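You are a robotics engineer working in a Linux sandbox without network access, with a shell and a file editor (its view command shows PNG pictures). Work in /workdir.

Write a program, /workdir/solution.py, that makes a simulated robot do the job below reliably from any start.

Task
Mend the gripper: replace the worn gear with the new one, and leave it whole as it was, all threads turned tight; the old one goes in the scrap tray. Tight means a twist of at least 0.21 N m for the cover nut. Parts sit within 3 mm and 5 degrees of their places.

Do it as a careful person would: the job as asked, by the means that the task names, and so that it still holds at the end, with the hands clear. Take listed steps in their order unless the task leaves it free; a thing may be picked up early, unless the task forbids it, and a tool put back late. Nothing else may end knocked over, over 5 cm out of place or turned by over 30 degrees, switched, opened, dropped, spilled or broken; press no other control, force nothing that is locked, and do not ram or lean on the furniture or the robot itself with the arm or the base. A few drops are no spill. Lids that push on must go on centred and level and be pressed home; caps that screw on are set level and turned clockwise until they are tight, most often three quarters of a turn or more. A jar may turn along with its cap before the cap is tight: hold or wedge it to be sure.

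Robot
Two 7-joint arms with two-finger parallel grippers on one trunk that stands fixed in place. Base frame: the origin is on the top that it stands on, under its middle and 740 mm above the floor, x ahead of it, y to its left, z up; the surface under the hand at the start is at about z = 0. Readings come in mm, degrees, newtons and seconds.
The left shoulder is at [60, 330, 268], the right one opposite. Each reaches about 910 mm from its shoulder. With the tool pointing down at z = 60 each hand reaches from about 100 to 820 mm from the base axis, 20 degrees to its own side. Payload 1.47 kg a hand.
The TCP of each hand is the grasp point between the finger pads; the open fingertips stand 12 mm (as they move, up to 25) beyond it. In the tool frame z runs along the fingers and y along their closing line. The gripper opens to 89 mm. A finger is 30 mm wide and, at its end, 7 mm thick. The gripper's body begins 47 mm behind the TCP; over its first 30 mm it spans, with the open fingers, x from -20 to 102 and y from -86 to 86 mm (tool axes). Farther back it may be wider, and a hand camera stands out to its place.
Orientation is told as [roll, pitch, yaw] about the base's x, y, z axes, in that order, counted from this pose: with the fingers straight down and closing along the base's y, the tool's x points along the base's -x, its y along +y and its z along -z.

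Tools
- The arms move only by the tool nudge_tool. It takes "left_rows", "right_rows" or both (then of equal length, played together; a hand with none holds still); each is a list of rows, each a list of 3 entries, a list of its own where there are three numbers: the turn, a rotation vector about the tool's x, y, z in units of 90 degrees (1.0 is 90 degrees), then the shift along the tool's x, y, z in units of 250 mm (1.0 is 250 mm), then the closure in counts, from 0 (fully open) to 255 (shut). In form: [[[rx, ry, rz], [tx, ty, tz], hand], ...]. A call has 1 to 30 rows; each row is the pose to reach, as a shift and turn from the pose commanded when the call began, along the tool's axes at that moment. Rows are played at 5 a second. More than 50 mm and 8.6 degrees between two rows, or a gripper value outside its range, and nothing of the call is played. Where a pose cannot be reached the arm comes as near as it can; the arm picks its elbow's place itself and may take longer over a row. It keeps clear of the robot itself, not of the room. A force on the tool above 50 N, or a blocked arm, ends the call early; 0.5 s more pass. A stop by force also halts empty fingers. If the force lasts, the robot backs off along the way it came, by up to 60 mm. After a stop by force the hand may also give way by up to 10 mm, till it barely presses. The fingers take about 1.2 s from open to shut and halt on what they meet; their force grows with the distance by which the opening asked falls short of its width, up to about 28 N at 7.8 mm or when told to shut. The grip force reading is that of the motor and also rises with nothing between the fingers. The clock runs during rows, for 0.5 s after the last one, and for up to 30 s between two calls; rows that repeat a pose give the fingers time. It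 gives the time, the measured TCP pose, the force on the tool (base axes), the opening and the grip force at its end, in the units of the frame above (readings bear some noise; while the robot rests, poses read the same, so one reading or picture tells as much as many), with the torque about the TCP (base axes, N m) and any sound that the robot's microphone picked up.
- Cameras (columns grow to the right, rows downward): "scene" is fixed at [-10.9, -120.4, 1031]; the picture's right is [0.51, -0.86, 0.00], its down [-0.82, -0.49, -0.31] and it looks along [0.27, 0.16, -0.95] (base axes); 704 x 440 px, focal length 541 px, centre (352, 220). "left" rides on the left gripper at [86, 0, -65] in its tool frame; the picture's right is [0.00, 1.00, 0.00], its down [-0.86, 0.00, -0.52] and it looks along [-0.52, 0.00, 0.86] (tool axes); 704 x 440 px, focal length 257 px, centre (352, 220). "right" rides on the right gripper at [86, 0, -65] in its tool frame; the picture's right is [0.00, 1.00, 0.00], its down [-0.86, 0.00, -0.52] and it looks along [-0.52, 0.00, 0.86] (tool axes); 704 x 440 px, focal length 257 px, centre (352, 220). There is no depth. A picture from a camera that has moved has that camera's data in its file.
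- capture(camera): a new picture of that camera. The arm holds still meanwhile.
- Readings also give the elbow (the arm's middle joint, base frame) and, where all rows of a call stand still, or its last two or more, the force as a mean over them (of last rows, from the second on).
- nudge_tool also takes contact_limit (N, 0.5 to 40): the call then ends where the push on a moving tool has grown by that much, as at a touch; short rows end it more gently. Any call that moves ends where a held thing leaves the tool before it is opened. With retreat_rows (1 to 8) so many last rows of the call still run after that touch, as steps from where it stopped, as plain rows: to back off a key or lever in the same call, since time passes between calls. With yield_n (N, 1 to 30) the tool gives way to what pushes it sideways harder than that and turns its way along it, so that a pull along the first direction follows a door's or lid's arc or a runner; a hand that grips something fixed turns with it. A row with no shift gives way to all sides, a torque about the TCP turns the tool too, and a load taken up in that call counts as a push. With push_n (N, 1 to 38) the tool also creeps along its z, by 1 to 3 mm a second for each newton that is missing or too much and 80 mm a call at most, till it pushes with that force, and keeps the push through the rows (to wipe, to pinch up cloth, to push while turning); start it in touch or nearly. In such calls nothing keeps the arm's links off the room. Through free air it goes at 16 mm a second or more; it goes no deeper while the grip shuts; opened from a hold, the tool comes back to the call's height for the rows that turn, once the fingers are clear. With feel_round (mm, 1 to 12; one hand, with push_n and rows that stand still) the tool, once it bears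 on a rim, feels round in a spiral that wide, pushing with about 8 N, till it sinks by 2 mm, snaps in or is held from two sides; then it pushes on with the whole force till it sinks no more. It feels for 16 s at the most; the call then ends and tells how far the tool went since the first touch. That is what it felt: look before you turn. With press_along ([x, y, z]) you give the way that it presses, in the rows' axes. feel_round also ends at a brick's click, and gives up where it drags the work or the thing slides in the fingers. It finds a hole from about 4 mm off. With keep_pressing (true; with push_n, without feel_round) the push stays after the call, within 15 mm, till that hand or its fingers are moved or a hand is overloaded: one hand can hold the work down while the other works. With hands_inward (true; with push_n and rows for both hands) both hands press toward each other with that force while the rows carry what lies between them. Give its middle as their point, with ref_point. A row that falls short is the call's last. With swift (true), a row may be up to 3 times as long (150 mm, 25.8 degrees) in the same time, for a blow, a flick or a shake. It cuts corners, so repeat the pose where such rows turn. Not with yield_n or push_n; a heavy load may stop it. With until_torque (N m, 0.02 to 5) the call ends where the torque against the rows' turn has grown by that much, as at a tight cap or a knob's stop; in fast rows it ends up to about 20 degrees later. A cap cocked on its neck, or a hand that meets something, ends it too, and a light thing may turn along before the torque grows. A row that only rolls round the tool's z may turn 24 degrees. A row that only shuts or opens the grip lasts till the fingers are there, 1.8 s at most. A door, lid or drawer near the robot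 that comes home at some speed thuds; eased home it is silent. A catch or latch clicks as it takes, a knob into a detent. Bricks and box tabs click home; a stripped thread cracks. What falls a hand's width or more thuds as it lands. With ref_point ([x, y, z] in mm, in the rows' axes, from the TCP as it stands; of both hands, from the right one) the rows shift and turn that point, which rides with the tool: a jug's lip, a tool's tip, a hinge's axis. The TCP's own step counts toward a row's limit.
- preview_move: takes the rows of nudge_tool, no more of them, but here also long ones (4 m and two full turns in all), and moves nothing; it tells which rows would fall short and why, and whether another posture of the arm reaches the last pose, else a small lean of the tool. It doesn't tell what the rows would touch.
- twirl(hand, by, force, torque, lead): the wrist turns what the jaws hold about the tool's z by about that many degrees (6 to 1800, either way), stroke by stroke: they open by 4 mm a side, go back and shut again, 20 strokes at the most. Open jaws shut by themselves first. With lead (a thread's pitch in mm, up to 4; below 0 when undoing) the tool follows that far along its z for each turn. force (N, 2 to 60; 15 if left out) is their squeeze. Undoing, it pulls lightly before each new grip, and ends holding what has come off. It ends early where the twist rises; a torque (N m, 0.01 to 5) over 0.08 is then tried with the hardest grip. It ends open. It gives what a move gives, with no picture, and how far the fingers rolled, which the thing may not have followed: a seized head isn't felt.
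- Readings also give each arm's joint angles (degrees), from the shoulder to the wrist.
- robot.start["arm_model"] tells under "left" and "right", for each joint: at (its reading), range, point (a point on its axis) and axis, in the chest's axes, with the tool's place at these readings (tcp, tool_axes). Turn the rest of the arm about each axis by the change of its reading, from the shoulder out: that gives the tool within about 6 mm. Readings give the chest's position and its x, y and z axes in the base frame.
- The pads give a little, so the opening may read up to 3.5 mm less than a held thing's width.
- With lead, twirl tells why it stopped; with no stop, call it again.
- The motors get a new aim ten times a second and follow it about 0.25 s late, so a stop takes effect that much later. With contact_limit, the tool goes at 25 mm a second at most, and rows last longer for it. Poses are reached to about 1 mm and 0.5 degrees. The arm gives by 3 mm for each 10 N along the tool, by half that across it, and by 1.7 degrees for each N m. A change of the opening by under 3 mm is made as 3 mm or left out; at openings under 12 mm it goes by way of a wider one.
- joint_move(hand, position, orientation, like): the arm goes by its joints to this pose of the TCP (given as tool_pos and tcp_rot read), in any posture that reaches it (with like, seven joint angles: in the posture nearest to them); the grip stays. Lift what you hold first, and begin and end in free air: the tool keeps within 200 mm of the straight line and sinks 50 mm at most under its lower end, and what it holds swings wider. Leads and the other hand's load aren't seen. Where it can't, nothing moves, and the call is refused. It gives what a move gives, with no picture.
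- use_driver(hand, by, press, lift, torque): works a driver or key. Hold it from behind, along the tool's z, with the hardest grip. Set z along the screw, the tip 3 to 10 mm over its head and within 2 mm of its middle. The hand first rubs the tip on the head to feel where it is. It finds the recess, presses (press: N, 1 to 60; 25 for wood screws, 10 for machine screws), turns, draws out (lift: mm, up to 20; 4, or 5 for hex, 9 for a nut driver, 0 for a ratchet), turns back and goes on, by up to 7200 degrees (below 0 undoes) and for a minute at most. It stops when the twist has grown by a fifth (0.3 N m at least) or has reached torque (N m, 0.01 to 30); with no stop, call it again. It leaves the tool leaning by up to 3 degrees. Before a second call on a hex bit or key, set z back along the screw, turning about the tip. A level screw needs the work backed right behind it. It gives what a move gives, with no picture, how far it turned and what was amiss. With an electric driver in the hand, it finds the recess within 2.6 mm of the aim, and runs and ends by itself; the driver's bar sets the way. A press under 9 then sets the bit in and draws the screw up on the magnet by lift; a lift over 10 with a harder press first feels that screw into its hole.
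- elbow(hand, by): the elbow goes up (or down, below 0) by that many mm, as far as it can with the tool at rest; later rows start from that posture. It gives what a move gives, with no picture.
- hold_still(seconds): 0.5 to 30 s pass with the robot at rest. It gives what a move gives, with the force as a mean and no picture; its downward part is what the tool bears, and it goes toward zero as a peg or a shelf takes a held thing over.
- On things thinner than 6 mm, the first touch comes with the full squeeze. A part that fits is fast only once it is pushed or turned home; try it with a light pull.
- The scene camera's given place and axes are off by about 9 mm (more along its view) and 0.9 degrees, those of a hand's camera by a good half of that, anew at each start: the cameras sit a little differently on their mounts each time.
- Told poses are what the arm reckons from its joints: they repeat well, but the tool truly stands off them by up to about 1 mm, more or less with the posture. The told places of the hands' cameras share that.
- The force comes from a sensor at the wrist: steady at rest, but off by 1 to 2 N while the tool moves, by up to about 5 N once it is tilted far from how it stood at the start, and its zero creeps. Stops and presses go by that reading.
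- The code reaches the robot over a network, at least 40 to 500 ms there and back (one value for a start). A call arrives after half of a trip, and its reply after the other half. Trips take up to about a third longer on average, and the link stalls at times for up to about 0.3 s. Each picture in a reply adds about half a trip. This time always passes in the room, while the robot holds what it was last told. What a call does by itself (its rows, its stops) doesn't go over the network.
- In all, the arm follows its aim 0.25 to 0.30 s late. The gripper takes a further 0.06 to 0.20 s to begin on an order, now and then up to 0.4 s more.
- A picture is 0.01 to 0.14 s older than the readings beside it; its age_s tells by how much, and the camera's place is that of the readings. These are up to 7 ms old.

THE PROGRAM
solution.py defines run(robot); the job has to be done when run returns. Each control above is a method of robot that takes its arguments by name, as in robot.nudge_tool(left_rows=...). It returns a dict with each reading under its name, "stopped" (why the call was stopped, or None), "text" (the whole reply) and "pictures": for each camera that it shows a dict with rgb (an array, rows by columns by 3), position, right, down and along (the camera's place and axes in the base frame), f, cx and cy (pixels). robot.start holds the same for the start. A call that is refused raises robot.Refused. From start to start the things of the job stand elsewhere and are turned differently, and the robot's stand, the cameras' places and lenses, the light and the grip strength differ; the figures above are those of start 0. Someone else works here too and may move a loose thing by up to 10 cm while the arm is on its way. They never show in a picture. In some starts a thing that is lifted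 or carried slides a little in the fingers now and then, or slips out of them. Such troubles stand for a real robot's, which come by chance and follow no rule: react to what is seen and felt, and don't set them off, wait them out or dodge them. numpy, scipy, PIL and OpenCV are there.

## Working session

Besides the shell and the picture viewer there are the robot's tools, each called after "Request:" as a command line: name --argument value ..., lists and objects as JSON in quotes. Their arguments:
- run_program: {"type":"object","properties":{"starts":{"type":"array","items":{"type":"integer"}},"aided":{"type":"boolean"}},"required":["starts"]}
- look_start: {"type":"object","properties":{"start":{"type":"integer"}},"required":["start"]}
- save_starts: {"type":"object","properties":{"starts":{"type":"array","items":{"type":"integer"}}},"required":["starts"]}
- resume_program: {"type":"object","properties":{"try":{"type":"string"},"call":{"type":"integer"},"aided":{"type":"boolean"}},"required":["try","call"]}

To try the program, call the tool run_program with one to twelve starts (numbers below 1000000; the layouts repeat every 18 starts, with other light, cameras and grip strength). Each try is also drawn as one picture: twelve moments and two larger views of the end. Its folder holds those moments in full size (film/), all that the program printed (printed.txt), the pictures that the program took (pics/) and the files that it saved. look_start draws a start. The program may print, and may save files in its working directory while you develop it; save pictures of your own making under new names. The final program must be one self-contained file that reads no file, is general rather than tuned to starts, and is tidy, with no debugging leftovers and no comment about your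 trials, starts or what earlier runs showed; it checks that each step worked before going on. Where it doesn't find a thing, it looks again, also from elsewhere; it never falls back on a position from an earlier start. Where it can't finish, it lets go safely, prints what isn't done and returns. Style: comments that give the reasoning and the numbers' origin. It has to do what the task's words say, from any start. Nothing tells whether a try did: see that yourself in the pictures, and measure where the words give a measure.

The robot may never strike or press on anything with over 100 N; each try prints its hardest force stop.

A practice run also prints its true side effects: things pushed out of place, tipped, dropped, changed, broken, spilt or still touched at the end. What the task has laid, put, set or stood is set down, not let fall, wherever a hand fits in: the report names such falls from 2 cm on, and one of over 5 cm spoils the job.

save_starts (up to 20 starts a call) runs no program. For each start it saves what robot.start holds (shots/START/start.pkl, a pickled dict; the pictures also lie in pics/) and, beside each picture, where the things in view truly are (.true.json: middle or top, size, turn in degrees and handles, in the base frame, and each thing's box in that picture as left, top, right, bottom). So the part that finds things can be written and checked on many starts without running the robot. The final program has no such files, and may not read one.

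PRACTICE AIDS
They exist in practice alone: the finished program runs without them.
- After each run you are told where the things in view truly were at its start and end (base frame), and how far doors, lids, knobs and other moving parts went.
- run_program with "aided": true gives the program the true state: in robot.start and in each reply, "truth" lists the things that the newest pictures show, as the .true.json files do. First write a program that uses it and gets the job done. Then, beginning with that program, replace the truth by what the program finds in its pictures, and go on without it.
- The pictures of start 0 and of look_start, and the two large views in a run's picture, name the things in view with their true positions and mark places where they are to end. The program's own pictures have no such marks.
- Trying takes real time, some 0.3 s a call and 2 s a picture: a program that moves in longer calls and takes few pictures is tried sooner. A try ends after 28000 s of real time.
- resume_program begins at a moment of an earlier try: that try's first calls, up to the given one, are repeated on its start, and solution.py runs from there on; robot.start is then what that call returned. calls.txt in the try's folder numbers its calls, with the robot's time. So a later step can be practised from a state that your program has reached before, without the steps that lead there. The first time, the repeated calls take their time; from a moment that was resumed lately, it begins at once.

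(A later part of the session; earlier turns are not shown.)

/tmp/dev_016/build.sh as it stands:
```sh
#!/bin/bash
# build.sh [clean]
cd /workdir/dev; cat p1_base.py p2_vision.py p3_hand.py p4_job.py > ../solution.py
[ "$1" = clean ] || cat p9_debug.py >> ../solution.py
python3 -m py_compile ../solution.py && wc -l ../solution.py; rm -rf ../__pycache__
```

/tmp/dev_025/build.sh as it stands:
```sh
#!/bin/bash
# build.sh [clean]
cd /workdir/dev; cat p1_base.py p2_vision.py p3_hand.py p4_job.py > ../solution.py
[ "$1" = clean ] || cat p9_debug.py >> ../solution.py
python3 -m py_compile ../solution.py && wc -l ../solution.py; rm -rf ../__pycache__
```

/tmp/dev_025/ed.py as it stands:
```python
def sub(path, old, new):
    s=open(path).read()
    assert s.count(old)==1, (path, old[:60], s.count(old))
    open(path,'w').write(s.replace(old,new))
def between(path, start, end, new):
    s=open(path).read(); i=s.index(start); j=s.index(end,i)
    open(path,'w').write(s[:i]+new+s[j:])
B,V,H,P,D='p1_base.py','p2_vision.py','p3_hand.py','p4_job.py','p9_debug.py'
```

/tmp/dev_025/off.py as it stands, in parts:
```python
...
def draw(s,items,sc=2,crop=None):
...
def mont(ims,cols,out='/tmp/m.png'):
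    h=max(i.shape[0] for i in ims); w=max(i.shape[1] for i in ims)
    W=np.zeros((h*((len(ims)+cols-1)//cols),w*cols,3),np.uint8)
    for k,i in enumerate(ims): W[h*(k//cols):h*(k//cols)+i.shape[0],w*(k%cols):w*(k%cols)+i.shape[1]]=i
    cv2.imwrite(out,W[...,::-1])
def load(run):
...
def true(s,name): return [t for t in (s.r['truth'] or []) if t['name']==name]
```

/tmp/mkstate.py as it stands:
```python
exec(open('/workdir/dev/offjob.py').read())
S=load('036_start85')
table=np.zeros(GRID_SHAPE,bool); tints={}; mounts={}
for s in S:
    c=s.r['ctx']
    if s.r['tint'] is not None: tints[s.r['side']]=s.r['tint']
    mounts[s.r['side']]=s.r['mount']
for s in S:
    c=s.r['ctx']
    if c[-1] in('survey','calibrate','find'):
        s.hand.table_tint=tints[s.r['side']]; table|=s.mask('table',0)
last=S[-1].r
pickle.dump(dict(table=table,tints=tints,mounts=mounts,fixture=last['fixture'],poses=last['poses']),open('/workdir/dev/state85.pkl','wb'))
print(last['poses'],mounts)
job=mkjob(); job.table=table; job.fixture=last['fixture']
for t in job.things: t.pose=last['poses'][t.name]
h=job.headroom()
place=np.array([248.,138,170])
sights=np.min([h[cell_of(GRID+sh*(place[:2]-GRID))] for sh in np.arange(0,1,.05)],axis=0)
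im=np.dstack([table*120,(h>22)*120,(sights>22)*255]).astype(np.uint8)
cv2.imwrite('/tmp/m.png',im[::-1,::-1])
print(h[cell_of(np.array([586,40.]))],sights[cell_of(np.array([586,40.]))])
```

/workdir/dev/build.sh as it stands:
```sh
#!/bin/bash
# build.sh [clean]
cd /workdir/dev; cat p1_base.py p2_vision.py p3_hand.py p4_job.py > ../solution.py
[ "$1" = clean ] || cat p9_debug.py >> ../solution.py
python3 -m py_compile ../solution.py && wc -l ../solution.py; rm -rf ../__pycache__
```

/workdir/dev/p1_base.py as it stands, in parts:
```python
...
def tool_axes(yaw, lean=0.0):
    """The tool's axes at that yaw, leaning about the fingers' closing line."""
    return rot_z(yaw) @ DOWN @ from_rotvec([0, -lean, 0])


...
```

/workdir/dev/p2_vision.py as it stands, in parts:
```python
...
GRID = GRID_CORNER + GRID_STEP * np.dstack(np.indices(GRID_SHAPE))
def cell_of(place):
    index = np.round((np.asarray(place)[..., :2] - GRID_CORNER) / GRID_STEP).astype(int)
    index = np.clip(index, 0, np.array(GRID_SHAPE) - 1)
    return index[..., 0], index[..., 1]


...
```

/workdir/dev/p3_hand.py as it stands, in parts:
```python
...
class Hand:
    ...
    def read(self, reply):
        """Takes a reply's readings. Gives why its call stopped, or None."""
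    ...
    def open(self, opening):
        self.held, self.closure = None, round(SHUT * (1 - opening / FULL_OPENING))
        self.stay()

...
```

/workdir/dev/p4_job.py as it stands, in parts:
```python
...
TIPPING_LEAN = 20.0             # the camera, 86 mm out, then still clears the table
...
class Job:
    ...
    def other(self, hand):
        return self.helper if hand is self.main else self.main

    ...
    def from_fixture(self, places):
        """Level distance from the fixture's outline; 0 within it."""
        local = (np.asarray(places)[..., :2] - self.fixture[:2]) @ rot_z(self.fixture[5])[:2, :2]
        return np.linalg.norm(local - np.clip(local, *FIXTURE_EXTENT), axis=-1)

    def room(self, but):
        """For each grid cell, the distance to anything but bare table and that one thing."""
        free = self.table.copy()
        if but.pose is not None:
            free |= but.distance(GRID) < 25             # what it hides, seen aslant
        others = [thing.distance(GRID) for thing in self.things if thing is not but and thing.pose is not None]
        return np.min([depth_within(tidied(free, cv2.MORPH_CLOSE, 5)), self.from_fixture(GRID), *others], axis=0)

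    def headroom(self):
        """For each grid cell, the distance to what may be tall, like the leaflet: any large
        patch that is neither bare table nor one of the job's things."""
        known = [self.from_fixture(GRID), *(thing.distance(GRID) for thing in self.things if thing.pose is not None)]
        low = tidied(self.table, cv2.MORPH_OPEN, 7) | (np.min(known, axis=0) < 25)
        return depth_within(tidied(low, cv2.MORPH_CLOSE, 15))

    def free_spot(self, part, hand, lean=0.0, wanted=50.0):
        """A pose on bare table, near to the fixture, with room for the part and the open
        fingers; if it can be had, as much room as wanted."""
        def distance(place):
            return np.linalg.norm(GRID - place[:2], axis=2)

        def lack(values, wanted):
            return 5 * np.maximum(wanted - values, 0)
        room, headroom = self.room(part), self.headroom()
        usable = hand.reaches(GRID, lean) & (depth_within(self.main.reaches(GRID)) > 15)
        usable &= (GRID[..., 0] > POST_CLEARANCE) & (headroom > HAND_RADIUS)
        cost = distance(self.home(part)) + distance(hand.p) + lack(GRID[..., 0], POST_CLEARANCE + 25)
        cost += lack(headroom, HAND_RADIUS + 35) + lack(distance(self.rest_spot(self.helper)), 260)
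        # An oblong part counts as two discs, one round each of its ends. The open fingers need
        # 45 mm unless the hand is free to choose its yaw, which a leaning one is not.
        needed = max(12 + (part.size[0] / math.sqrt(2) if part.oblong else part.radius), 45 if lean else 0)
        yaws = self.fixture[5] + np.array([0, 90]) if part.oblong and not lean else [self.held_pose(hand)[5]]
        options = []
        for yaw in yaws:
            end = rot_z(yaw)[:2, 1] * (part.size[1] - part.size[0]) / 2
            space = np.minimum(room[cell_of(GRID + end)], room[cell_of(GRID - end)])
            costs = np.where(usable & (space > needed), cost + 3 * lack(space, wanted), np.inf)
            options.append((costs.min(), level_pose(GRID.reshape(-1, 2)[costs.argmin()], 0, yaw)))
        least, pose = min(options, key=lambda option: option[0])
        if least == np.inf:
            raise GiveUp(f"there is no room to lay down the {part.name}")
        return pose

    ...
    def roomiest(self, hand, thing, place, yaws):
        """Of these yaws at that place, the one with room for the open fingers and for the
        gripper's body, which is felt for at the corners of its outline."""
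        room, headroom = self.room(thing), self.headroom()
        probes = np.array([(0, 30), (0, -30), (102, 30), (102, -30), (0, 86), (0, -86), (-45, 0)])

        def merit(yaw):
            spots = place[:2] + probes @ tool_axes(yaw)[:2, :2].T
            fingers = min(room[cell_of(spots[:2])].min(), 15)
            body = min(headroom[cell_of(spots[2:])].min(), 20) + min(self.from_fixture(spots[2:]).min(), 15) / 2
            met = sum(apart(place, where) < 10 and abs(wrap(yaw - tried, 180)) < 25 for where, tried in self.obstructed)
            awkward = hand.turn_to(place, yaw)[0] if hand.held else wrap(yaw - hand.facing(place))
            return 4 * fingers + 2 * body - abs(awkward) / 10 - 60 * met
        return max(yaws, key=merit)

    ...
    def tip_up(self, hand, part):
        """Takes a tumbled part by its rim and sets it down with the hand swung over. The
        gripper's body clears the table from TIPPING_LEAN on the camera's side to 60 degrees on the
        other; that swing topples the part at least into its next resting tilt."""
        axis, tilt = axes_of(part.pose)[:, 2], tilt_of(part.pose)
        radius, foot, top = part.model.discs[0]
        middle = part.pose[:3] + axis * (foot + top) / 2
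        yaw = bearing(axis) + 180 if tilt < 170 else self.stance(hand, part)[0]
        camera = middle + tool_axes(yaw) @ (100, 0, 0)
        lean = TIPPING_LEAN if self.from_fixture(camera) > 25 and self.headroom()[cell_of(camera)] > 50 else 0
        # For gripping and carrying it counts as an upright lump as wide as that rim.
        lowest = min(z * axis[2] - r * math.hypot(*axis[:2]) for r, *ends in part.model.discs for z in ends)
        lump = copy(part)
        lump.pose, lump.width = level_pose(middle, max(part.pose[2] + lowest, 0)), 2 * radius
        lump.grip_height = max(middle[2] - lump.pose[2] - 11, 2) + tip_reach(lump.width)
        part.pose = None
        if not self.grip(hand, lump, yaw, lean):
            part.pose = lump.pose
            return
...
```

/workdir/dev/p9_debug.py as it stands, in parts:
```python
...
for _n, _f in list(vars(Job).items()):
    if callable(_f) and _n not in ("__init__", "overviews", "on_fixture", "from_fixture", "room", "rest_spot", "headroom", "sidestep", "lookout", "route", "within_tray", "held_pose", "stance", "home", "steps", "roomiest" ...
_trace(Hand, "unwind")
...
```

View /tmp/m.png

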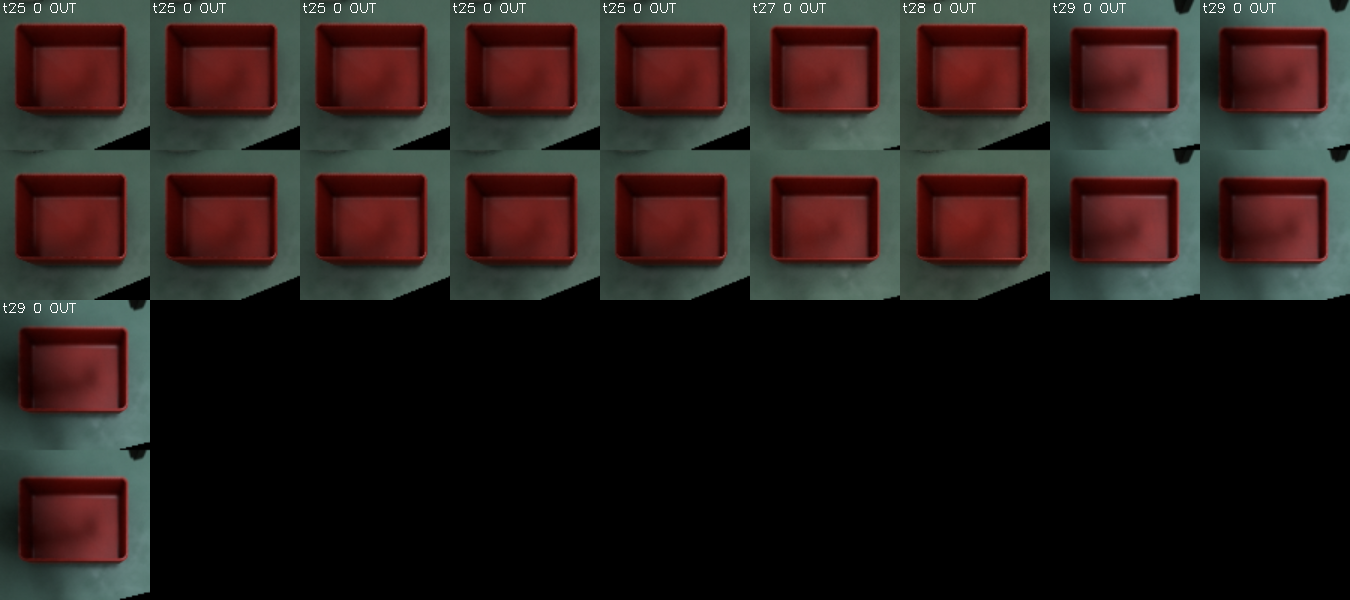

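```bash
cd /workdir; ls runs/058_start49/pics | grep png | tr '\n' ' ' | tail -c 900; echo; ls runs/057_start37/pics | grep png | tr '\n' ' ' | tail -c 900; echo; cat dev/off.py | head -50
```

```text
png 286_right.png 290_right.png 292_right.png 294_right.png 304_right.png 306_right.png 308_right.png 312_right.png 314_right.png 316_right.png 326_right.png 328_right.png 330_right.png 334_right.png 336_right.png 338_right.png 348_right.png 350_right.png 352_right.png 355_right.png 357_right.png 360_right.png 370_right.png 372_right.png 374_right.png 377_right.png 379_right.png 381_right.png 392_right.png 394_right.png 396_right.png 399_right.png 401_right.png 403_right.png 414_right.png 416_right.png 418_right.png 421_right.png 423_right.png 425_right.png 435_right.png 437_right.png 439_right.png 443_right.png 445_right.png 447_right.png 457_right.png 459_right.png 461_right.png 464_right.png 466_right.png 468_right.png 479_right.png 481_right.png 483_right.png 486_right.png 488_right.png 490_right.png 500_right.png 503_right.png 505_right.png 508_right.png 510_right.png 512_right.png 
png 224_right.png 228_right.png 230_right.png 232_right.png 242_right.png 244_right.png 247_right.png 250_right.png 252_right.png 254_right.png 264_right.png 267_right.png 269_right.png 272_right.png 274_right.png 276_right.png 286_right.png 289_right.png 291_right.png 294_right.png 296_right.png 298_right.png 308_right.png 310_right.png 313_right.png 316_right.png 318_right.png 320_right.png 330_right.png 332_right.png 334_right.png 338_right.png 340_right.png 342_right.png 352_right.png 354_right.png 356_right.png 359_right.png 362_right.png 364_right.png 374_right.png 376_right.png 378_right.png 381_right.png 383_right.png 385_right.png 396_right.png 398_right.png 400_right.png 403_right.png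 405_right.png 407_right.png 417_right.png 420_right.png 422_right.png 425_right.png 427_right.png 429_right.png 439_right.png 441_right.png 443_right.png 446_right.png 448_right.png 451_right.png 
# offline helpers
import sys,pickle,json,glob,types,time
import numpy as np
src=open('/workdir/dev/p1_base.py').read()+open('/workdir/dev/p2_vision.py').read()
exec(src)
np.set_printoptions(precision=2,suppress=True,linewidth=200)
import math
a_=math.asin(0.517)
class FakeHand:
    def __init__(s,side):
        s.side=side; s.mount=np.zeros(6); s.table_tint=None; s.camera_place=np.array([86.3,0,-64.5])
        s.camera_axes=np.array([[0,1,0],[-math.cos(a_),0,-math.sin(a_)],[-math.sin(a_),0,math.cos(a_)]]).T
def mkshot(h,r):
    h.robot=types.SimpleNamespace(capture=lambda camera:{'pictures':{camera:r['pic']}})
    h.p,h.R,h.opening=r['p'],r['R'],r['w']
    s=Shot(h); s.raw=r['pic']['rgb']; return s
def draw(s,items,sc=2,crop=None):
    im=cv2.resize(s.raw,None,fx=sc,fy=sc,interpolation=cv2.INTER_CUBIC)
    for model,pose in items:
        e,px,_=s.trace(model,pose)
        for p in px: cv2.circle(im,tuple(((p+.5)*sc-.5).round().astype(int)),1,(255,0,255),-1)
    if crop is not None:
        c=((s.project(np.array(crop[0],float))+.5)*sc).astype(int); h=crop[1]
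        im=cv2.getRectSubPix(im,(2*h,2*h),(float(c[0]),float(c[1])))
    return im
def mont(ims,cols,out='/tmp/m.png'):
    h=max(i.shape[0] for i in ims); w=max(i.shape[1] for i in ims)
    W=np.zeros((h*((len(ims)+cols-1)//cols),w*cols,3),np.uint8)
    for k,i in enumerate(ims): W[h*(k//cols):h*(k//cols)+i.shape[0],w*(k%cols):w*(k%cols)+i.shape[1]]=i
    cv2.imwrite(out,W[...,::-1])
def load(run):
    d='/workdir/runs/'+run
    rec=pickle.load(open(d+'/rec.pkl','rb'))
    files=sorted(f for f in glob.glob(d+'/pics/*.png') if '/000_' not in f)
    out=[]
    for r,f in zip(rec,files):
        r['pic']['rgb']=cv2.imread(f)[...,::-1].copy(); r['file']=f
        h=FakeHand(r['side']); h.mount=r['mount']; h.table_tint=r['tint']; h.camera_place,h.camera_axes=r['cam']
        s=mkshot(h,r); s.r=r; out.append(s)
    return out
def true(s,name): return [t for t in (s.r['truth'] or []) if t['name']==name]
```

```bash
cd /workdir; cat > /tmp/v.py <<'E'
exec(open('/workdir/dev/off.py').read())
ims=[]
for run,ns in (('058_start49',(219,221,223)),('057_start37',(169,171,173))):
    S={s.r['n']:s for s in load(run)}
    for n in ns:
        s=S[n]; t=true(s,'worn gear')[0]
        im=draw(s,[],4,(t['centre'],280))
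        ims.append(np.uint8(np.clip(255*(im/255.)**0.7,0,255)))
mont(ims,3)
E
python3 /tmp/v.py; cat dev/offjob.py
```

```text
exec(open('/workdir/dev/off.py').read())
exec(open('/workdir/dev/p3_hand.py').read()+open('/workdir/dev/p4_job.py').read())
def mkjob():
    st=pickle.load(open('/workdir/shots/0/start.pkl','rb'))
    return Job(types.SimpleNamespace(start=st))
```

View /tmp/m.png

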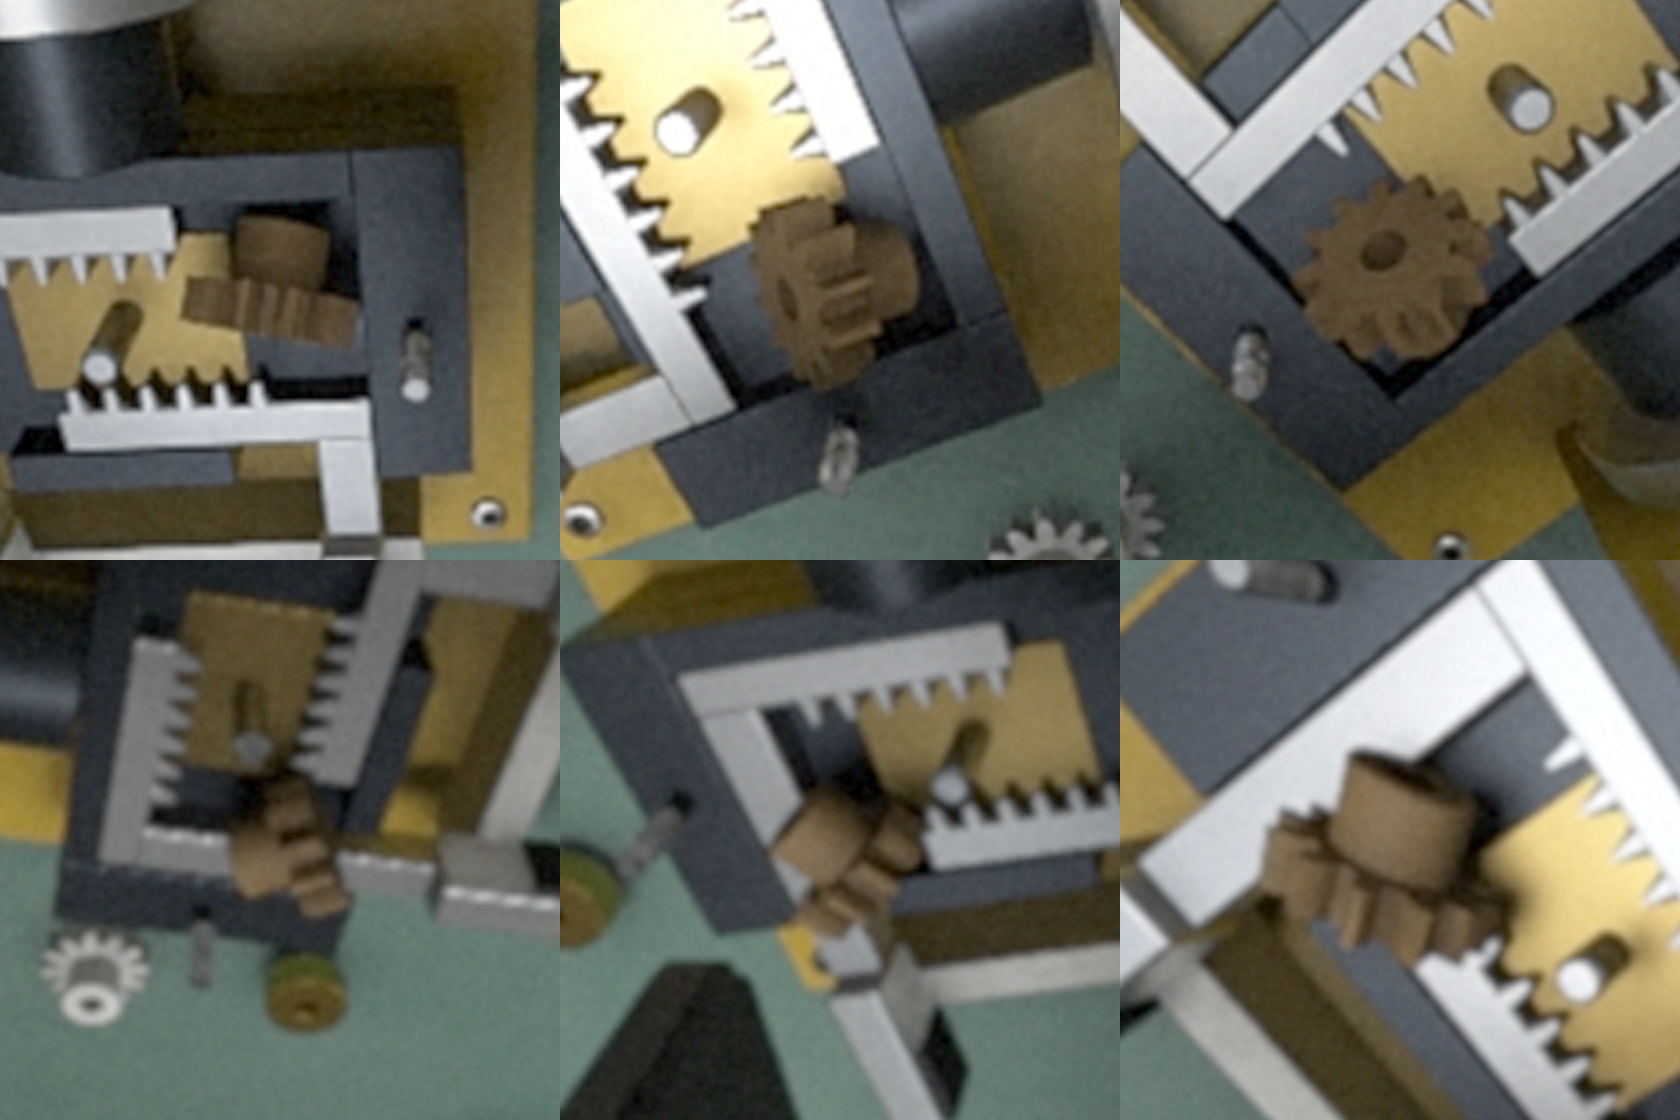

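```bash
cd /workdir; python3 - <<'E'
import glob,re,collections,os
c=collections.Counter(); n=0; ns=0; per=[]
for d in sorted(glob.glob('runs/0[2-5]*_start*')):
    f=d+'/printed.txt'
    if not os.path.exists(f): continue
    t=open(f).read(); n+=1
    s=re.findall(r'The (.*?) has slipped',t)
    if s: ns+=1; per.append((d[5:],s,'STOP' if 'Stopped' in t else ''))
    c.update(s)
print(n,ns,c)
for p in per: print(p)
E
```

```text
205 15 Counter({'cover': 5, 'first nut': 5, 'second nut': 4, 'new gear': 3, 'worn gear': 2})
('041_start112', ['cover'], '')
('041_start117', ['new gear'], '')
('049_start126', ['second nut'], 'STOP')
('049_start132', ['cover', 'cover', 'cover', 'worn gear'], 'STOP')
('056_start20', ['first nut'], '')
('056_start25', ['worn gear'], '')
('056_start28', ['first nut'], '')
('056_start29', ['second nut'], '')
('057_start33', ['new gear'], '')
('057_start34', ['first nut'], 'STOP')
('057_start41', ['first nut'], '')
('058_start34', ['new gear'], '')
('058_start44', ['first nut'], '')
('058_start45', ['cover'], '')
('058_start47', ['second nut', 'second nut'], 'STOP')
```

```bash
cd /workdir/dev; cat > /tmp/e2.py <<'E'
exec(open('ed.py').read())
sub(P,"""    def free_spot(self, part, hand, lean=0.0, wanted=50.0):
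""","""    def body_room(self, hand):
        \"\"\"The headroom for this hand's body and camera, which the robot also keeps 150 mm from
        the other shoulder.\"\"\"
        return np.minimum(self.headroom(), np.linalg.norm(GRID - self.other(hand).shoulder[:2], axis=2) - 150)

    def free_spot(self, part, hand, lean=0.0, wanted=50.0):
""")
sub(P,"""        room, headroom = self.room(thing), self.headroom()
        probes""","""        room, body_room = self.room(thing), self.body_room(hand)
        probes""")
sub(P,"body = min(headroom[cell_of(spots[2:])].min(), 20)","body = min(body_room[cell_of(spots[2:])].min(), 20)")
sub(P,"""        camera = middle + tool_axes(yaw) @ (100, 0, 0)
        lean = TIPPING_LEAN if self.from_fixture(camera) > 25 and self.headroom()[cell_of(camera)] > 50 else 0
""","""        camera, body_room = middle + tool_axes(yaw) @ (100, 0, 0), self.body_room(hand)
        lean = TIPPING_LEAN if self.from_fixture(camera) > 25 and body_room[cell_of(camera)] > 50 else 0
        if body_room[cell_of(camera)] < 10:     # from the other side it can at least be taken to a freer place
            yaw, tilt = yaw + 180, 0
""")
sub(D,'"rest_spot", "headroom",','"rest_spot", "headroom", "body_room",')
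E
python3 /tmp/e2.py; grep -n "def tip_up" -A42 p4_job.py; cat exp_res.py | head -40; cat mkstate.py
```

```text
558:    def tip_up(self, hand, part):
559-        """Takes a tumbled part by its rim and sets it down with the hand swung over. The
560-        gripper's body clears the table from TIPPING_LEAN on the camera's side to 60 degrees on the
561-        other; that swing topples the part at least into its next resting tilt."""
562-        axis, tilt = axes_of(part.pose)[:, 2], tilt_of(part.pose)
563-        radius, foot, top = part.model.discs[0]
564-        middle = part.pose[:3] + axis * (foot + top) / 2
565-        yaw = bearing(axis) + 180 if tilt < 170 else self.stance(hand, part)[0]
566-        camera, body_room = middle + tool_axes(yaw) @ (100, 0, 0), self.body_room(hand)
567-        lean = TIPPING_LEAN if self.from_fixture(camera) > 25 and body_room[cell_of(camera)] > 50 else 0
568-        if body_room[cell_of(camera)] < 10:     # from the other side it can at least be taken to a freer place
569-            yaw, tilt = yaw + 180, 0
570-        # For gripping and carrying it counts as an upright lump as wide as that rim.
571-        lowest = min(z * axis[2] - r * math.hypot(*axis[:2]) for r, *ends in part.model.discs for z in ends)
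572-        lump = copy(part)
573-        lump.pose, lump.width = level_pose(middle, max(part.pose[2] + lowest, 0)), 2 * radius
574-        lump.grip_height = max(middle[2] - lump.pose[2] - 11, 2) + tip_reach(lump.width)
575-        part.pose = None
576-        if not self.grip(hand, lump, yaw, lean):
577-            part.pose = lump.pose
578-            return
579-        with suppress(Dropped):
580-            # The hand swings across the arm's direction, which keeps the wrist in mid range.
581-            spot, headroom = self.free_spot(lump, hand, wanted=140), self.headroom()
582-            yaws = hand.facing(spot) + np.array([-90, 90])
583-            wrists = np.array([spot[:3] - TOOL_LENGTH * tool_axes(yaw, -60)[:, 2] for yaw in yaws])
584-            yaw = yaws[np.minimum(headroom[cell_of(wrists)], self.from_fixture(wrists)).argmax()]
585-            self.carry(hand, spot, yaw)
586-            lean = max(lean - tilt, -60)
587-            place = at_height(spot, 45) - tip_reach(lump.width) * tool_axes(yaw, lean)[:, 2]
588-            hand.follow([place], yaw, lean, contact_limit=10)
589-            hand.shift(-45, step=2, contact_limit=4)
590-        part.pose = level_pose(hand.p + tip_reach(lump.width) * hand.R[:, 2])
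591-        self.let_go(hand, lump)
592-        hand.follow([at_height(part.pose, LOOK_UP)], lean=0.0)      # a leaning hand needs more room to turn
593-
594-    def within_tray(self, gear):
595-        """Upright or not. Its middle is 11 mm along its axis, and lies 21 mm high at the most."""
596-        middle = gear.pose[:3] + 11 * axes_of(gear.pose)[:, 2]
597-        return self.tray.distance(middle) == 0 and middle[2] < 24
598-
599-    def take_hold(self, part):
600-        """Grips the cover or a gear where it sits in the gripper."""
# ---- experiment: carry on from a recorded slip
def _run(robot):
    now = robot.start
    no = 126 if now["right_tool_pos"][0] > 330 else 132
    st = pickle.load(open(f"/workdir/dev/state{no}.pkl", "rb"))
    robot.start = pickle.load(open(f"/workdir/shots/{no}/start.pkl", "rb"))
    job = Job(robot)
    job.helper, job.main = job.hands
    for h in job.hands:
        h.read(now); h.aim_p, h.aim_R = h.p, h.R
        h.mount, h.table_tint = st["mounts"][h.side], st["tints"][h.side]
    job.table, job.fixture, job.first_phase = st["table"], st["fixture"], 0.0
    for t in job.things: t.pose = st["poses"][t.name]
    hand, part = job.main, job.nuts[1] if no == 126 else job.worn
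    if no == 126: job.cover.pose, job.worn.pose = job.home(job.cover), job.home(job.worn)
    hand.closure = SHUT
    job.note_grip(hand, part, level_pose(hand.p, hand.p[2] - part.grip_height))
    try:
        job.retrieve(hand)
        print(part.name, part.pose)
    except GiveUp as e: print("Stopped", e)
    job.stand_down()
exec(open('/workdir/dev/offclean.py').read())
st=int(sys.argv[1])
S,last=load_clean(f'049_start{st}',f'050_start{st}')
job=mkjob()
for n,s in S.items():
    if n<50: job.table|=s.mask('table',0)
rec=pickle.load(open(f'/workdir/runs/050_start{st}/rec.pkl','rb'))
r=[r for r in rec if r['side']=='right' and 'scrap_worn_gear' in r['ctx']][0]
print(r['poses'])
pickle.dump(dict(table=job.table,fixture=r['fixture'],mounts={k:v['mount'] for k,v in last.items()},tints={k:v['tint'] for k,v in last.items()},poses=r['poses']),open(f'/workdir/dev/state{st}.pkl','wb'))
```

```bash
cd /workdir; dev/build.sh; cat dev/p8_inject.py >> solution.py; python3 -m py_compile solution.py; rm -rf __pycache__
```

```text
1529 ../solution.py
```

Request:
run_program --starts '[47,49,50,51,52,53,54,55,56,57,58,59]' --aided true

```text
start 47: the program ran to its end; ended at 1296 s after 404 calls; force stops 0; side effects: none; picture: runs/059_start47/film.png
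truly, at the start (base frame, mm): short jaw middle [316.0, 103.0, 46.0], turned -90.0 degrees; long jaw middle [336.0, 137.0, 46.0], turned -90.0 degrees; new gear middle [201.0, 129.0, 11.0], turned 149.0 degrees; gripper cover middle [375.0, 120.0, 60.0], turned -90.0 degrees; cover nut middle [375.0, 182.0, 63.0], turned -90.0 degrees; cover nut middle [375.0, 58.0, 63.0], turned -90.0 degrees; grip scrap top [335.0, -260.0, 4.0], turned -90.0 degrees; gripper leaflet middle [612.0, 53.0, 133.0], turned -94.0 degrees; scrap tray middle [335.0, -260.0, 15.0], turned -90.0 degrees
truly, at the end (base frame, mm): short jaw middle [316.0, 103.0, 46.0], turned -90.0 degrees; long jaw middle [337.0, 138.0, 46.0], turned -90.0 degrees; new gear middle [375.0, 120.0, 50.0], turned 29.0 degrees; gripper cover middle [375.0, 121.0, 60.0], turned -90.0 degrees; cover nut middle [344.0, 260.0, 8.0], turned 41.0 degrees; cover nut middle [322.0, 63.0, 16.0], turned 22.0 degrees; worn gear middle [335.0, -260.0, 15.0], turned -124.0 degrees; grip scrap top [335.0, -260.0, 4.0], turned -90.0 degrees; gripper leaflet middle [612.0, 53.0, 133.0], turned -94.0 degrees; scrap tray middle [335.0, -260.0, 15.0], turned -90.0 degrees
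inj 44 first nut carry; The cover has slipped out of the fingers.
inj 98 worn gear lift_out; The worn gear has slipped out of the fingers.
inj 157 worn gear carry; inj 207 new gear carry; inj 247 cover carry; inj 276 cover carry; The cover has slipped out of the fingers.
The first nut has slipped out of the fingers.
inj 368 first nut carry; Stopped: the first nut is not to be found. Not done: screw on the first nut, screw on the second nut.
calls 404 t 1295.4

start 49: the program ran to its end; ended at 892 s after 195 calls; force stops 1, the hardest at 51 N; side effects: none; picture: runs/059_start49/film.png
truly, at the start (base frame, mm): short jaw middle [166.0, 152.0, 46.0], turned -90.0 degrees; long jaw middle [187.0, 187.0, 46.0], turned -90.0 degrees; gripper cover middle [225.0, 170.0, 60.0], turned -90.0 degrees; cover nut middle [225.0, 232.0, 63.0], turned -90.0 degrees; cover nut middle [225.0, 108.0, 63.0], turned -90.0 degrees; grip scrap top [185.0, -210.0, 4.0], turned -90.0 degrees; gripper leaflet middle [440.0, 273.0, 133.0], turned -81.0 degrees
truly, at the end (base frame, mm): short jaw middle [166.0, 152.0, 46.0], turned -90.0 degrees; long jaw middle [187.0, 187.0, 46.0], turned -90.0 degrees; new gear middle [524.0, -47.0, 11.0], turned 1.0 degrees; gripper cover middle [344.0, -71.0, 11.0], turned -91.0 degrees; cover nut middle [186.0, -25.0, 8.0], turned -10.0 degrees; cover nut middle [281.0, -21.0, 8.0], turned -12.0 degrees; worn gear middle [188.0, -212.0, 15.0], turned -120.0 degrees; grip scrap top [185.0, -210.0, 4.0], turned -90.0 degrees; gripper leaflet middle [440.0, 273.0, 133.0], turned -81.0 degrees; scrap tray middle [185.0, -210.0, 15.0], turned -90.0 degrees
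inj 60 first nut carry; inj 102 cover carry; inj 151 new gear carry; inj 167 new gear carry; Stopped: the right arm's way is not free (the arm fell short). Not done: put in the new gear, check the jaws, put on the cover, screw on the first nut, screw on the second nut.
calls 195 t 892.4

start 50: the program ran to its end; ended at 1311 s after 280 calls; force stops 0; side effects: none; picture: runs/059_start50/film.png
truly, at the start (base frame, mm): short jaw middle [316.0, 102.0, 46.0], turned -90.0 degrees; long jaw middle [337.0, 137.0, 46.0], turned -90.0 degrees; new gear middle [268.0, 311.0, 11.0], turned -1.0 degrees; gripper cover middle [375.0, 120.0, 60.0], turned -90.0 degrees; cover nut middle [375.0, 182.0, 63.0], turned -90.0 degrees; cover nut middle [375.0, 58.0, 63.0], turned -90.0 degrees; grip scrap top [335.0, -260.0, 4.0], turned -90.0 degrees; gripper leaflet middle [609.0, 114.0, 133.0], turned -87.0 degrees; scrap tray middle [335.0, -260.0, 15.0], turned -90.0 degrees
truly, at the end (base frame, mm): short jaw middle [316.0, 102.0, 46.0], turned -90.0 degrees; long jaw middle [337.0, 137.0, 46.0], turned -90.0 degrees; new gear middle [375.0, 120.0, 50.0], turned -2.0 degrees; gripper cover middle [375.0, 120.0, 60.0], turned -90.0 degrees; cover nut middle [375.0, 182.0, 62.0], turned -26.0 degrees; cover nut middle [375.0, 58.0, 62.0], turned -130.0 degrees; worn gear middle [334.0, -261.0, 15.0], turned -131.0 degrees; grip scrap top [335.0, -260.0, 4.0], turned -90.0 degrees; gripper leaflet middle [609.0, 114.0, 133.0], turned -87.0 degrees
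inj 40 new gear carry; inj 61 first nut lift_out; inj 106 cover lift_out; inj 121 cover carry; inj 215 first nut carry; calls 280 t 1311.3

start 51: the program ran to its end; ended at 1344 s after 301 calls; force stops 0; side effects: none; picture: runs/059_start51/film.png
truly, at the start (base frame, mm): short jaw middle [216.0, 152.0, 46.0], turned -90.0 degrees; long jaw middle [237.0, 187.0, 46.0], turned -90.0 degrees; new gear middle [253.0, 401.0, 11.0], turned 114.0 degrees; gripper cover middle [275.0, 170.0, 60.0], turned -90.0 degrees; cover nut middle [275.0, 232.0, 63.0], turned -90.0 degrees; cover nut middle [275.0, 108.0, 63.0], turned -90.0 degrees; gripper leaflet middle [516.0, 267.0, 133.0], turned -82.0 degrees
truly, at the end (base frame, mm): short jaw middle [216.0, 152.0, 46.0], turned -90.0 degrees; long jaw middle [237.0, 187.0, 46.0], turned -90.0 degrees; new gear middle [275.0, 169.0, 50.0], turned 59.0 degrees; gripper cover middle [275.0, 170.0, 60.0], turned -90.0 degrees; cover nut middle [275.0, 232.0, 62.0], turned 113.0 degrees; cover nut middle [275.0, 108.0, 62.0], turned -172.0 degrees; worn gear middle [237.0, -215.0, 15.0], turned -122.0 degrees; grip scrap top [236.0, -210.0, 4.0], turned -90.0 degrees; gripper leaflet middle [516.0, 267.0, 133.0], turned -82.0 degrees
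The second nut has slipped out of the fingers.
inj 98 second nut carry; The second nut has slipped out of the fingers.
The second nut has slipped out of the fingers.
inj 194 new gear carry; calls 301 t 1343.9

start 52: the program ran to its end; ended at 1328 s after 311 calls; force stops 0; side effects: none; picture: runs/059_start52/film.png
truly, at the start (base frame, mm): short jaw middle [316.0, 102.0, 46.0], turned -90.0 degrees; long jaw middle [337.0, 137.0, 46.0], turned -90.0 degrees; new gear middle [446.0, 615.0, 11.0], turned -159.0 degrees; gripper cover middle [375.0, 120.0, 60.0], turned -90.0 degrees; cover nut middle [375.0, 182.0, 63.0], turned -90.0 degrees; cover nut middle [375.0, 58.0, 63.0], turned -90.0 degrees; grip scrap top [335.0, -260.0, 4.0], turned -90.0 degrees; gripper leaflet middle [609.0, 77.0, 133.0], turned -102.0 degrees; scrap tray middle [335.0, -260.0, 15.0], turned -90.0 degrees
truly, at the end (base frame, mm): short jaw middle [316.0, 102.0, 46.0], turned -90.0 degrees; long jaw middle [337.0, 137.0, 46.0], turned -90.0 degrees; new gear middle [375.0, 120.0, 50.0], turned -121.0 degrees; gripper cover middle [375.0, 119.0, 60.0], turned -90.0 degrees; cover nut middle [375.0, 182.0, 62.0], turned -152.0 degrees; cover nut middle [375.0, 58.0, 62.0], turned 119.0 degrees; worn gear middle [335.0, -260.0, 15.0], turned -129.0 degrees; grip scrap top [335.0, -260.0, 4.0], turned -90.0 degrees; gripper leaflet middle [609.0, 77.0, 133.0], turned -102.0 degrees
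inj 94 second nut carry; inj 118 worn gear lift_out; inj 156 worn gear carry; The new gear has slipped out of the fingers.
calls 311 t 1327.6

start 53: the program ran to its end; ended at 1258 s after 240 calls; force stops 0; side effects: none; picture: runs/059_start53/film.png
truly, at the start (base frame, mm): short jaw middle [216.0, 103.0, 46.0], turned -90.0 degrees; long jaw middle [236.0, 137.0, 46.0], turned -90.0 degrees; new gear middle [208.0, 364.0, 11.0], turned -133.0 degrees; gripper cover middle [275.0, 120.0, 60.0], turned -90.0 degrees; cover nut middle [275.0, 182.0, 63.0], turned -90.0 degrees; cover nut middle [275.0, 58.0, 63.0], turned -90.0 degrees; grip scrap top [235.0, -260.0, 4.0], turned -90.0 degrees; gripper leaflet middle [544.0, -6.0, 133.0], turned -89.0 degrees; scrap tray middle [235.0, -260.0, 15.0], turned -90.0 degrees
truly, at the end (base frame, mm): short jaw middle [216.0, 103.0, 46.0], turned -90.0 degrees; long jaw middle [236.0, 137.0, 46.0], turned -90.0 degrees; new gear middle [275.0, 120.0, 50.0], turned -121.0 degrees; gripper cover middle [275.0, 120.0, 60.0], turned -90.0 degrees; cover nut middle [275.0, 182.0, 62.0], turned 9.0 degrees; cover nut middle [275.0, 58.0, 62.0], turned -39.0 degrees; worn gear middle [236.0, -260.0, 15.0], turned -131.0 degrees; grip scrap top [235.0, -260.0, 4.0], turned -90.0 degrees; gripper leaflet middle [544.0, -6.0, 133.0], turned -89.0 degrees
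inj 140 cover carry; inj 156 cover carry; calls 240 t 1258.3

start 54: the program ran to its end; ended at 671 s after 147 calls; force stops 0; side effects: none; picture: runs/059_start54/film.png
truly, at the start (base frame, mm): short jaw middle [316.0, 103.0, 46.0], turned -90.0 degrees; long jaw middle [336.0, 137.0, 46.0], turned -90.0 degrees; new gear middle [202.0, 304.0, 11.0], turned -178.0 degrees; gripper cover middle [375.0, 120.0, 60.0], turned -90.0 degrees; cover nut middle [375.0, 182.0, 63.0], turned -90.0 degrees; cover nut middle [375.0, 58.0, 63.0], turned -90.0 degrees; grip scrap top [335.0, -260.0, 4.0], turned -90.0 degrees; scrap tray middle [335.0, -260.0, 15.0], turned -90.0 degrees; gripper leaflet middle [608.0, 202.0, 133.0], turned -84.0 degrees
truly, at the end (base frame, mm): short jaw middle [316.0, 102.0, 46.0], turned -90.0 degrees; long jaw middle [337.0, 138.0, 46.0], turned -90.0 degrees; new gear middle [355.0, 150.0, 49.0], turned -135.0 degrees; gripper cover middle [202.0, 120.0, 11.0], turned -90.0 degrees; cover nut middle [345.0, 260.0, 8.0], turned 41.0 degrees; cover nut middle [376.0, -20.0, 8.0], turned 132.0 degrees; worn gear middle [335.0, -260.0, 15.0], turned -131.0 degrees; grip scrap top [335.0, -260.0, 4.0], turned -90.0 degrees; scrap tray middle [335.0, -260.0, 15.0], turned -90.0 degrees
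inj 123 new gear carry; Stopped: the fallen new gear cannot be set upright. Not done: put in the new gear, check the jaws, put on the cover, screw on the first nut, screw on the second nut.
calls 147 t 671.2

start 55: the program ran to its end; ended at 1847 s after 390 calls; force stops 0; side effects: none; picture: runs/059_start55/film.png
truly, at the start (base frame, mm): short jaw middle [292.0, -128.0, 46.0], turned -45.0 degrees; long jaw middle [282.0, -89.0, 46.0], turned -45.0 degrees; new gear middle [153.0, 227.0, 11.0], turned 8.0 degrees; gripper cover middle [322.0, -74.0, 60.0], turned -45.0 degrees; cover nut middle [278.0, -30.0, 63.0], turned -45.0 degrees; cover nut middle [366.0, -118.0, 63.0], turned -45.0 degrees; grip scrap top [562.0, -371.0, 4.0], turned -45.0 degrees; gripper leaflet middle [566.0, 13.0, 133.0], turned -58.0 degrees; scrap tray middle [562.0, -371.0, 15.0], turned -45.0 degrees
truly, at the end (base frame, mm): short jaw middle [292.0, -128.0, 46.0], turned -45.0 degrees; long jaw middle [282.0, -89.0, 46.0], turned -45.0 degrees; new gear middle [322.0, -74.0, 50.0], turned -76.0 degrees; gripper cover middle [322.0, -75.0, 60.0], turned -45.0 degrees; cover nut middle [278.0, -30.0, 62.0], turned -146.0 degrees; cover nut middle [366.0, -118.0, 62.0], turned -134.0 degrees; worn gear middle [563.0, -371.0, 15.0], turned 49.0 degrees; grip scrap top [562.0, -371.0, 4.0], turned -45.0 degrees; gripper leaflet middle [566.0, 13.0, 133.0], turned -58.0 degrees
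inj 40 new gear carry; inj 60 new gear carry; inj 80 new gear carry; inj 139 second nut carry; inj 153 second nut lift_out; inj 167 second nut lift_out; inj 182 second nut lift_out; inj 221 worn gear carry; inj 237 worn gear carry; calls 390 t 1846.4

start 56: the program ran to its end; ended at 1399 s after 282 calls; force stops 0; side effects: none; picture: runs/059_start56/film.png
truly, at the start (base frame, mm): short jaw middle [216.0, 102.0, 46.0], turned -90.0 degrees; long jaw middle [237.0, 137.0, 46.0], turned -90.0 degrees; new gear middle [285.0, 369.0, 11.0], turned 107.0 degrees; gripper cover middle [275.0, 120.0, 60.0], turned -90.0 degrees; cover nut middle [275.0, 182.0, 63.0], turned -90.0 degrees; cover nut middle [275.0, 58.0, 63.0], turned -90.0 degrees; gripper leaflet middle [512.0, 87.0, 133.0], turned -88.0 degrees
truly, at the end (base frame, mm): short jaw middle [216.0, 103.0, 46.0], turned -89.0 degrees; long jaw middle [237.0, 137.0, 46.0], turned -91.0 degrees; new gear middle [275.0, 119.0, 50.0], turned 26.0 degrees; gripper cover middle [275.0, 120.0, 60.0], turned -90.0 degrees; cover nut middle [275.0, 182.0, 62.0], turned 109.0 degrees; cover nut middle [275.0, 58.0, 62.0], turned -48.0 degrees; worn gear middle [226.0, -269.0, 15.0], turned -128.0 degrees; grip scrap top [235.0, -260.0, 4.0], turned -90.0 degrees; gripper leaflet middle [512.0, 87.0, 133.0], turned -88.0 degrees
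inj 75 second nut lift_out; inj 117 worn gear approach; inj 140 new gear carry; inj 157 new gear carry; calls 282 t 1398.8

start 57: the program ran to its end; ended at 1307 s after 277 calls; force stops 0; side effects: none; picture: runs/059_start57/film.png
truly, at the start (base frame, mm): short jaw middle [216.0, 102.0, 46.0], turned -90.0 degrees; long jaw middle [237.0, 137.0, 46.0], turned -90.0 degrees; new gear middle [361.0, 267.0, 11.0], turned -174.0 degrees; gripper cover middle [275.0, 120.0, 60.0], turned -90.0 degrees; cover nut middle [275.0, 182.0, 63.0], turned -90.0 degrees; cover nut middle [275.0, 58.0, 63.0], turned -90.0 degrees; grip scrap top [235.0, -260.0, 4.0], turned -90.0 degrees; gripper leaflet middle [558.0, 19.0, 133.0], turned -88.0 degrees; scrap tray middle [235.0, -260.0, 15.0], turned -90.0 degrees
truly, at the end (base frame, mm): short jaw middle [216.0, 103.0, 46.0], turned -90.0 degrees; long jaw middle [237.0, 137.0, 46.0], turned -90.0 degrees; new gear middle [275.0, 120.0, 50.0], turned 178.0 degrees; gripper cover middle [275.0, 120.0, 60.0], turned -90.0 degrees; cover nut middle [275.0, 182.0, 62.0], turned 35.0 degrees; cover nut middle [275.0, 58.0, 62.0], turned -172.0 degrees; worn gear middle [236.0, -259.0, 15.0], turned -130.0 degrees; grip scrap top [236.0, -260.0, 4.0], turned -90.0 degrees; gripper leaflet middle [558.0, 19.0, 133.0], turned -88.0 degrees
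inj 36 first nut carry; inj 69 cover lift_out; inj 138 cover carry; inj 152 cover carry; The cover has slipped out of the fingers.
inj 211 first nut carry; calls 277 t 1306.9

start 58: the program ran to its end; ended at 1484 s after 444 calls; force stops 0; side effects: none; picture: runs/059_start58/film.png
truly, at the start (base frame, mm): short jaw middle [216.0, 102.0, 46.0], turned -90.0 degrees; long jaw middle [237.0, 137.0, 46.0], turned -90.0 degrees; new gear middle [322.0, 532.0, 11.0], turned -122.0 degrees; gripper cover middle [275.0, 120.0, 60.0], turned -90.0 degrees; cover nut middle [275.0, 182.0, 63.0], turned -90.0 degrees; cover nut middle [275.0, 58.0, 63.0], turned -90.0 degrees; grip scrap top [235.0, -260.0, 4.0], turned -90.0 degrees; gripper leaflet middle [527.0, 45.0, 133.0], turned -92.0 degrees
truly, at the end (base frame, mm): short jaw middle [216.0, 102.0, 46.0], turned -90.0 degrees; long jaw middle [237.0, 137.0, 46.0], turned -90.0 degrees; gripper cover middle [275.0, 120.0, 60.0], turned -90.0 degrees; cover nut middle [265.0, 231.0, 8.0], turned 38.0 degrees; cover nut middle [275.0, 58.0, 62.0], turned -49.0 degrees; worn gear middle [236.0, -259.0, 15.0], turned -24.0 degrees; grip scrap top [235.0, -260.0, 4.0], turned -90.0 degrees; gripper leaflet middle [527.0, 45.0, 133.0], turned -92.0 degrees; scrap tray middle [235.0, -260.0, 15.0], turned -90.0 degrees
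inj 85 cover lift_out; inj 110 worn gear carry; inj 178 new gear carry; inj 194 new gear carry; inj 276 second nut carry; Stopped: the fallen second nut cannot be set upright. Not done: screw on the second nut.
calls 444 t 1483.9

start 59: the program ran to its end; ended at 1280 s after 288 calls; force stops 0; side effects: none; picture: runs/059_start59/film.png
truly, at the start (base frame, mm): short jaw middle [216.0, 102.0, 46.0], turned -90.0 degrees; long jaw middle [237.0, 137.0, 46.0], turned -90.0 degrees; new gear middle [333.0, 354.0, 11.0], turned 125.0 degrees; gripper cover middle [275.0, 120.0, 60.0], turned -90.0 degrees; cover nut middle [275.0, 182.0, 63.0], turned -90.0 degrees; cover nut middle [275.0, 58.0, 63.0], turned -90.0 degrees; grip scrap top [235.0, -260.0, 4.0], turned -90.0 degrees; gripper leaflet middle [551.0, 0.0, 133.0], turned -93.0 degrees
truly, at the end (base frame, mm): short jaw middle [216.0, 102.0, 46.0], turned -90.0 degrees; long jaw middle [237.0, 137.0, 46.0], turned -90.0 degrees; gripper cover middle [275.0, 120.0, 60.0], turned -90.0 degrees; cover nut middle [275.0, 182.0, 62.0], turned -71.0 degrees; cover nut middle [275.0, 58.0, 62.0], turned -50.0 degrees; worn gear middle [236.0, -260.0, 15.0], turned -130.0 degrees; grip scrap top [236.0, -260.0, 4.0], turned -90.0 degrees; gripper leaflet middle [551.0, 0.0, 133.0], turned -93.0 degrees
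inj 74 second nut carry; inj 219 first nut carry; calls 288 t 1279.6
```

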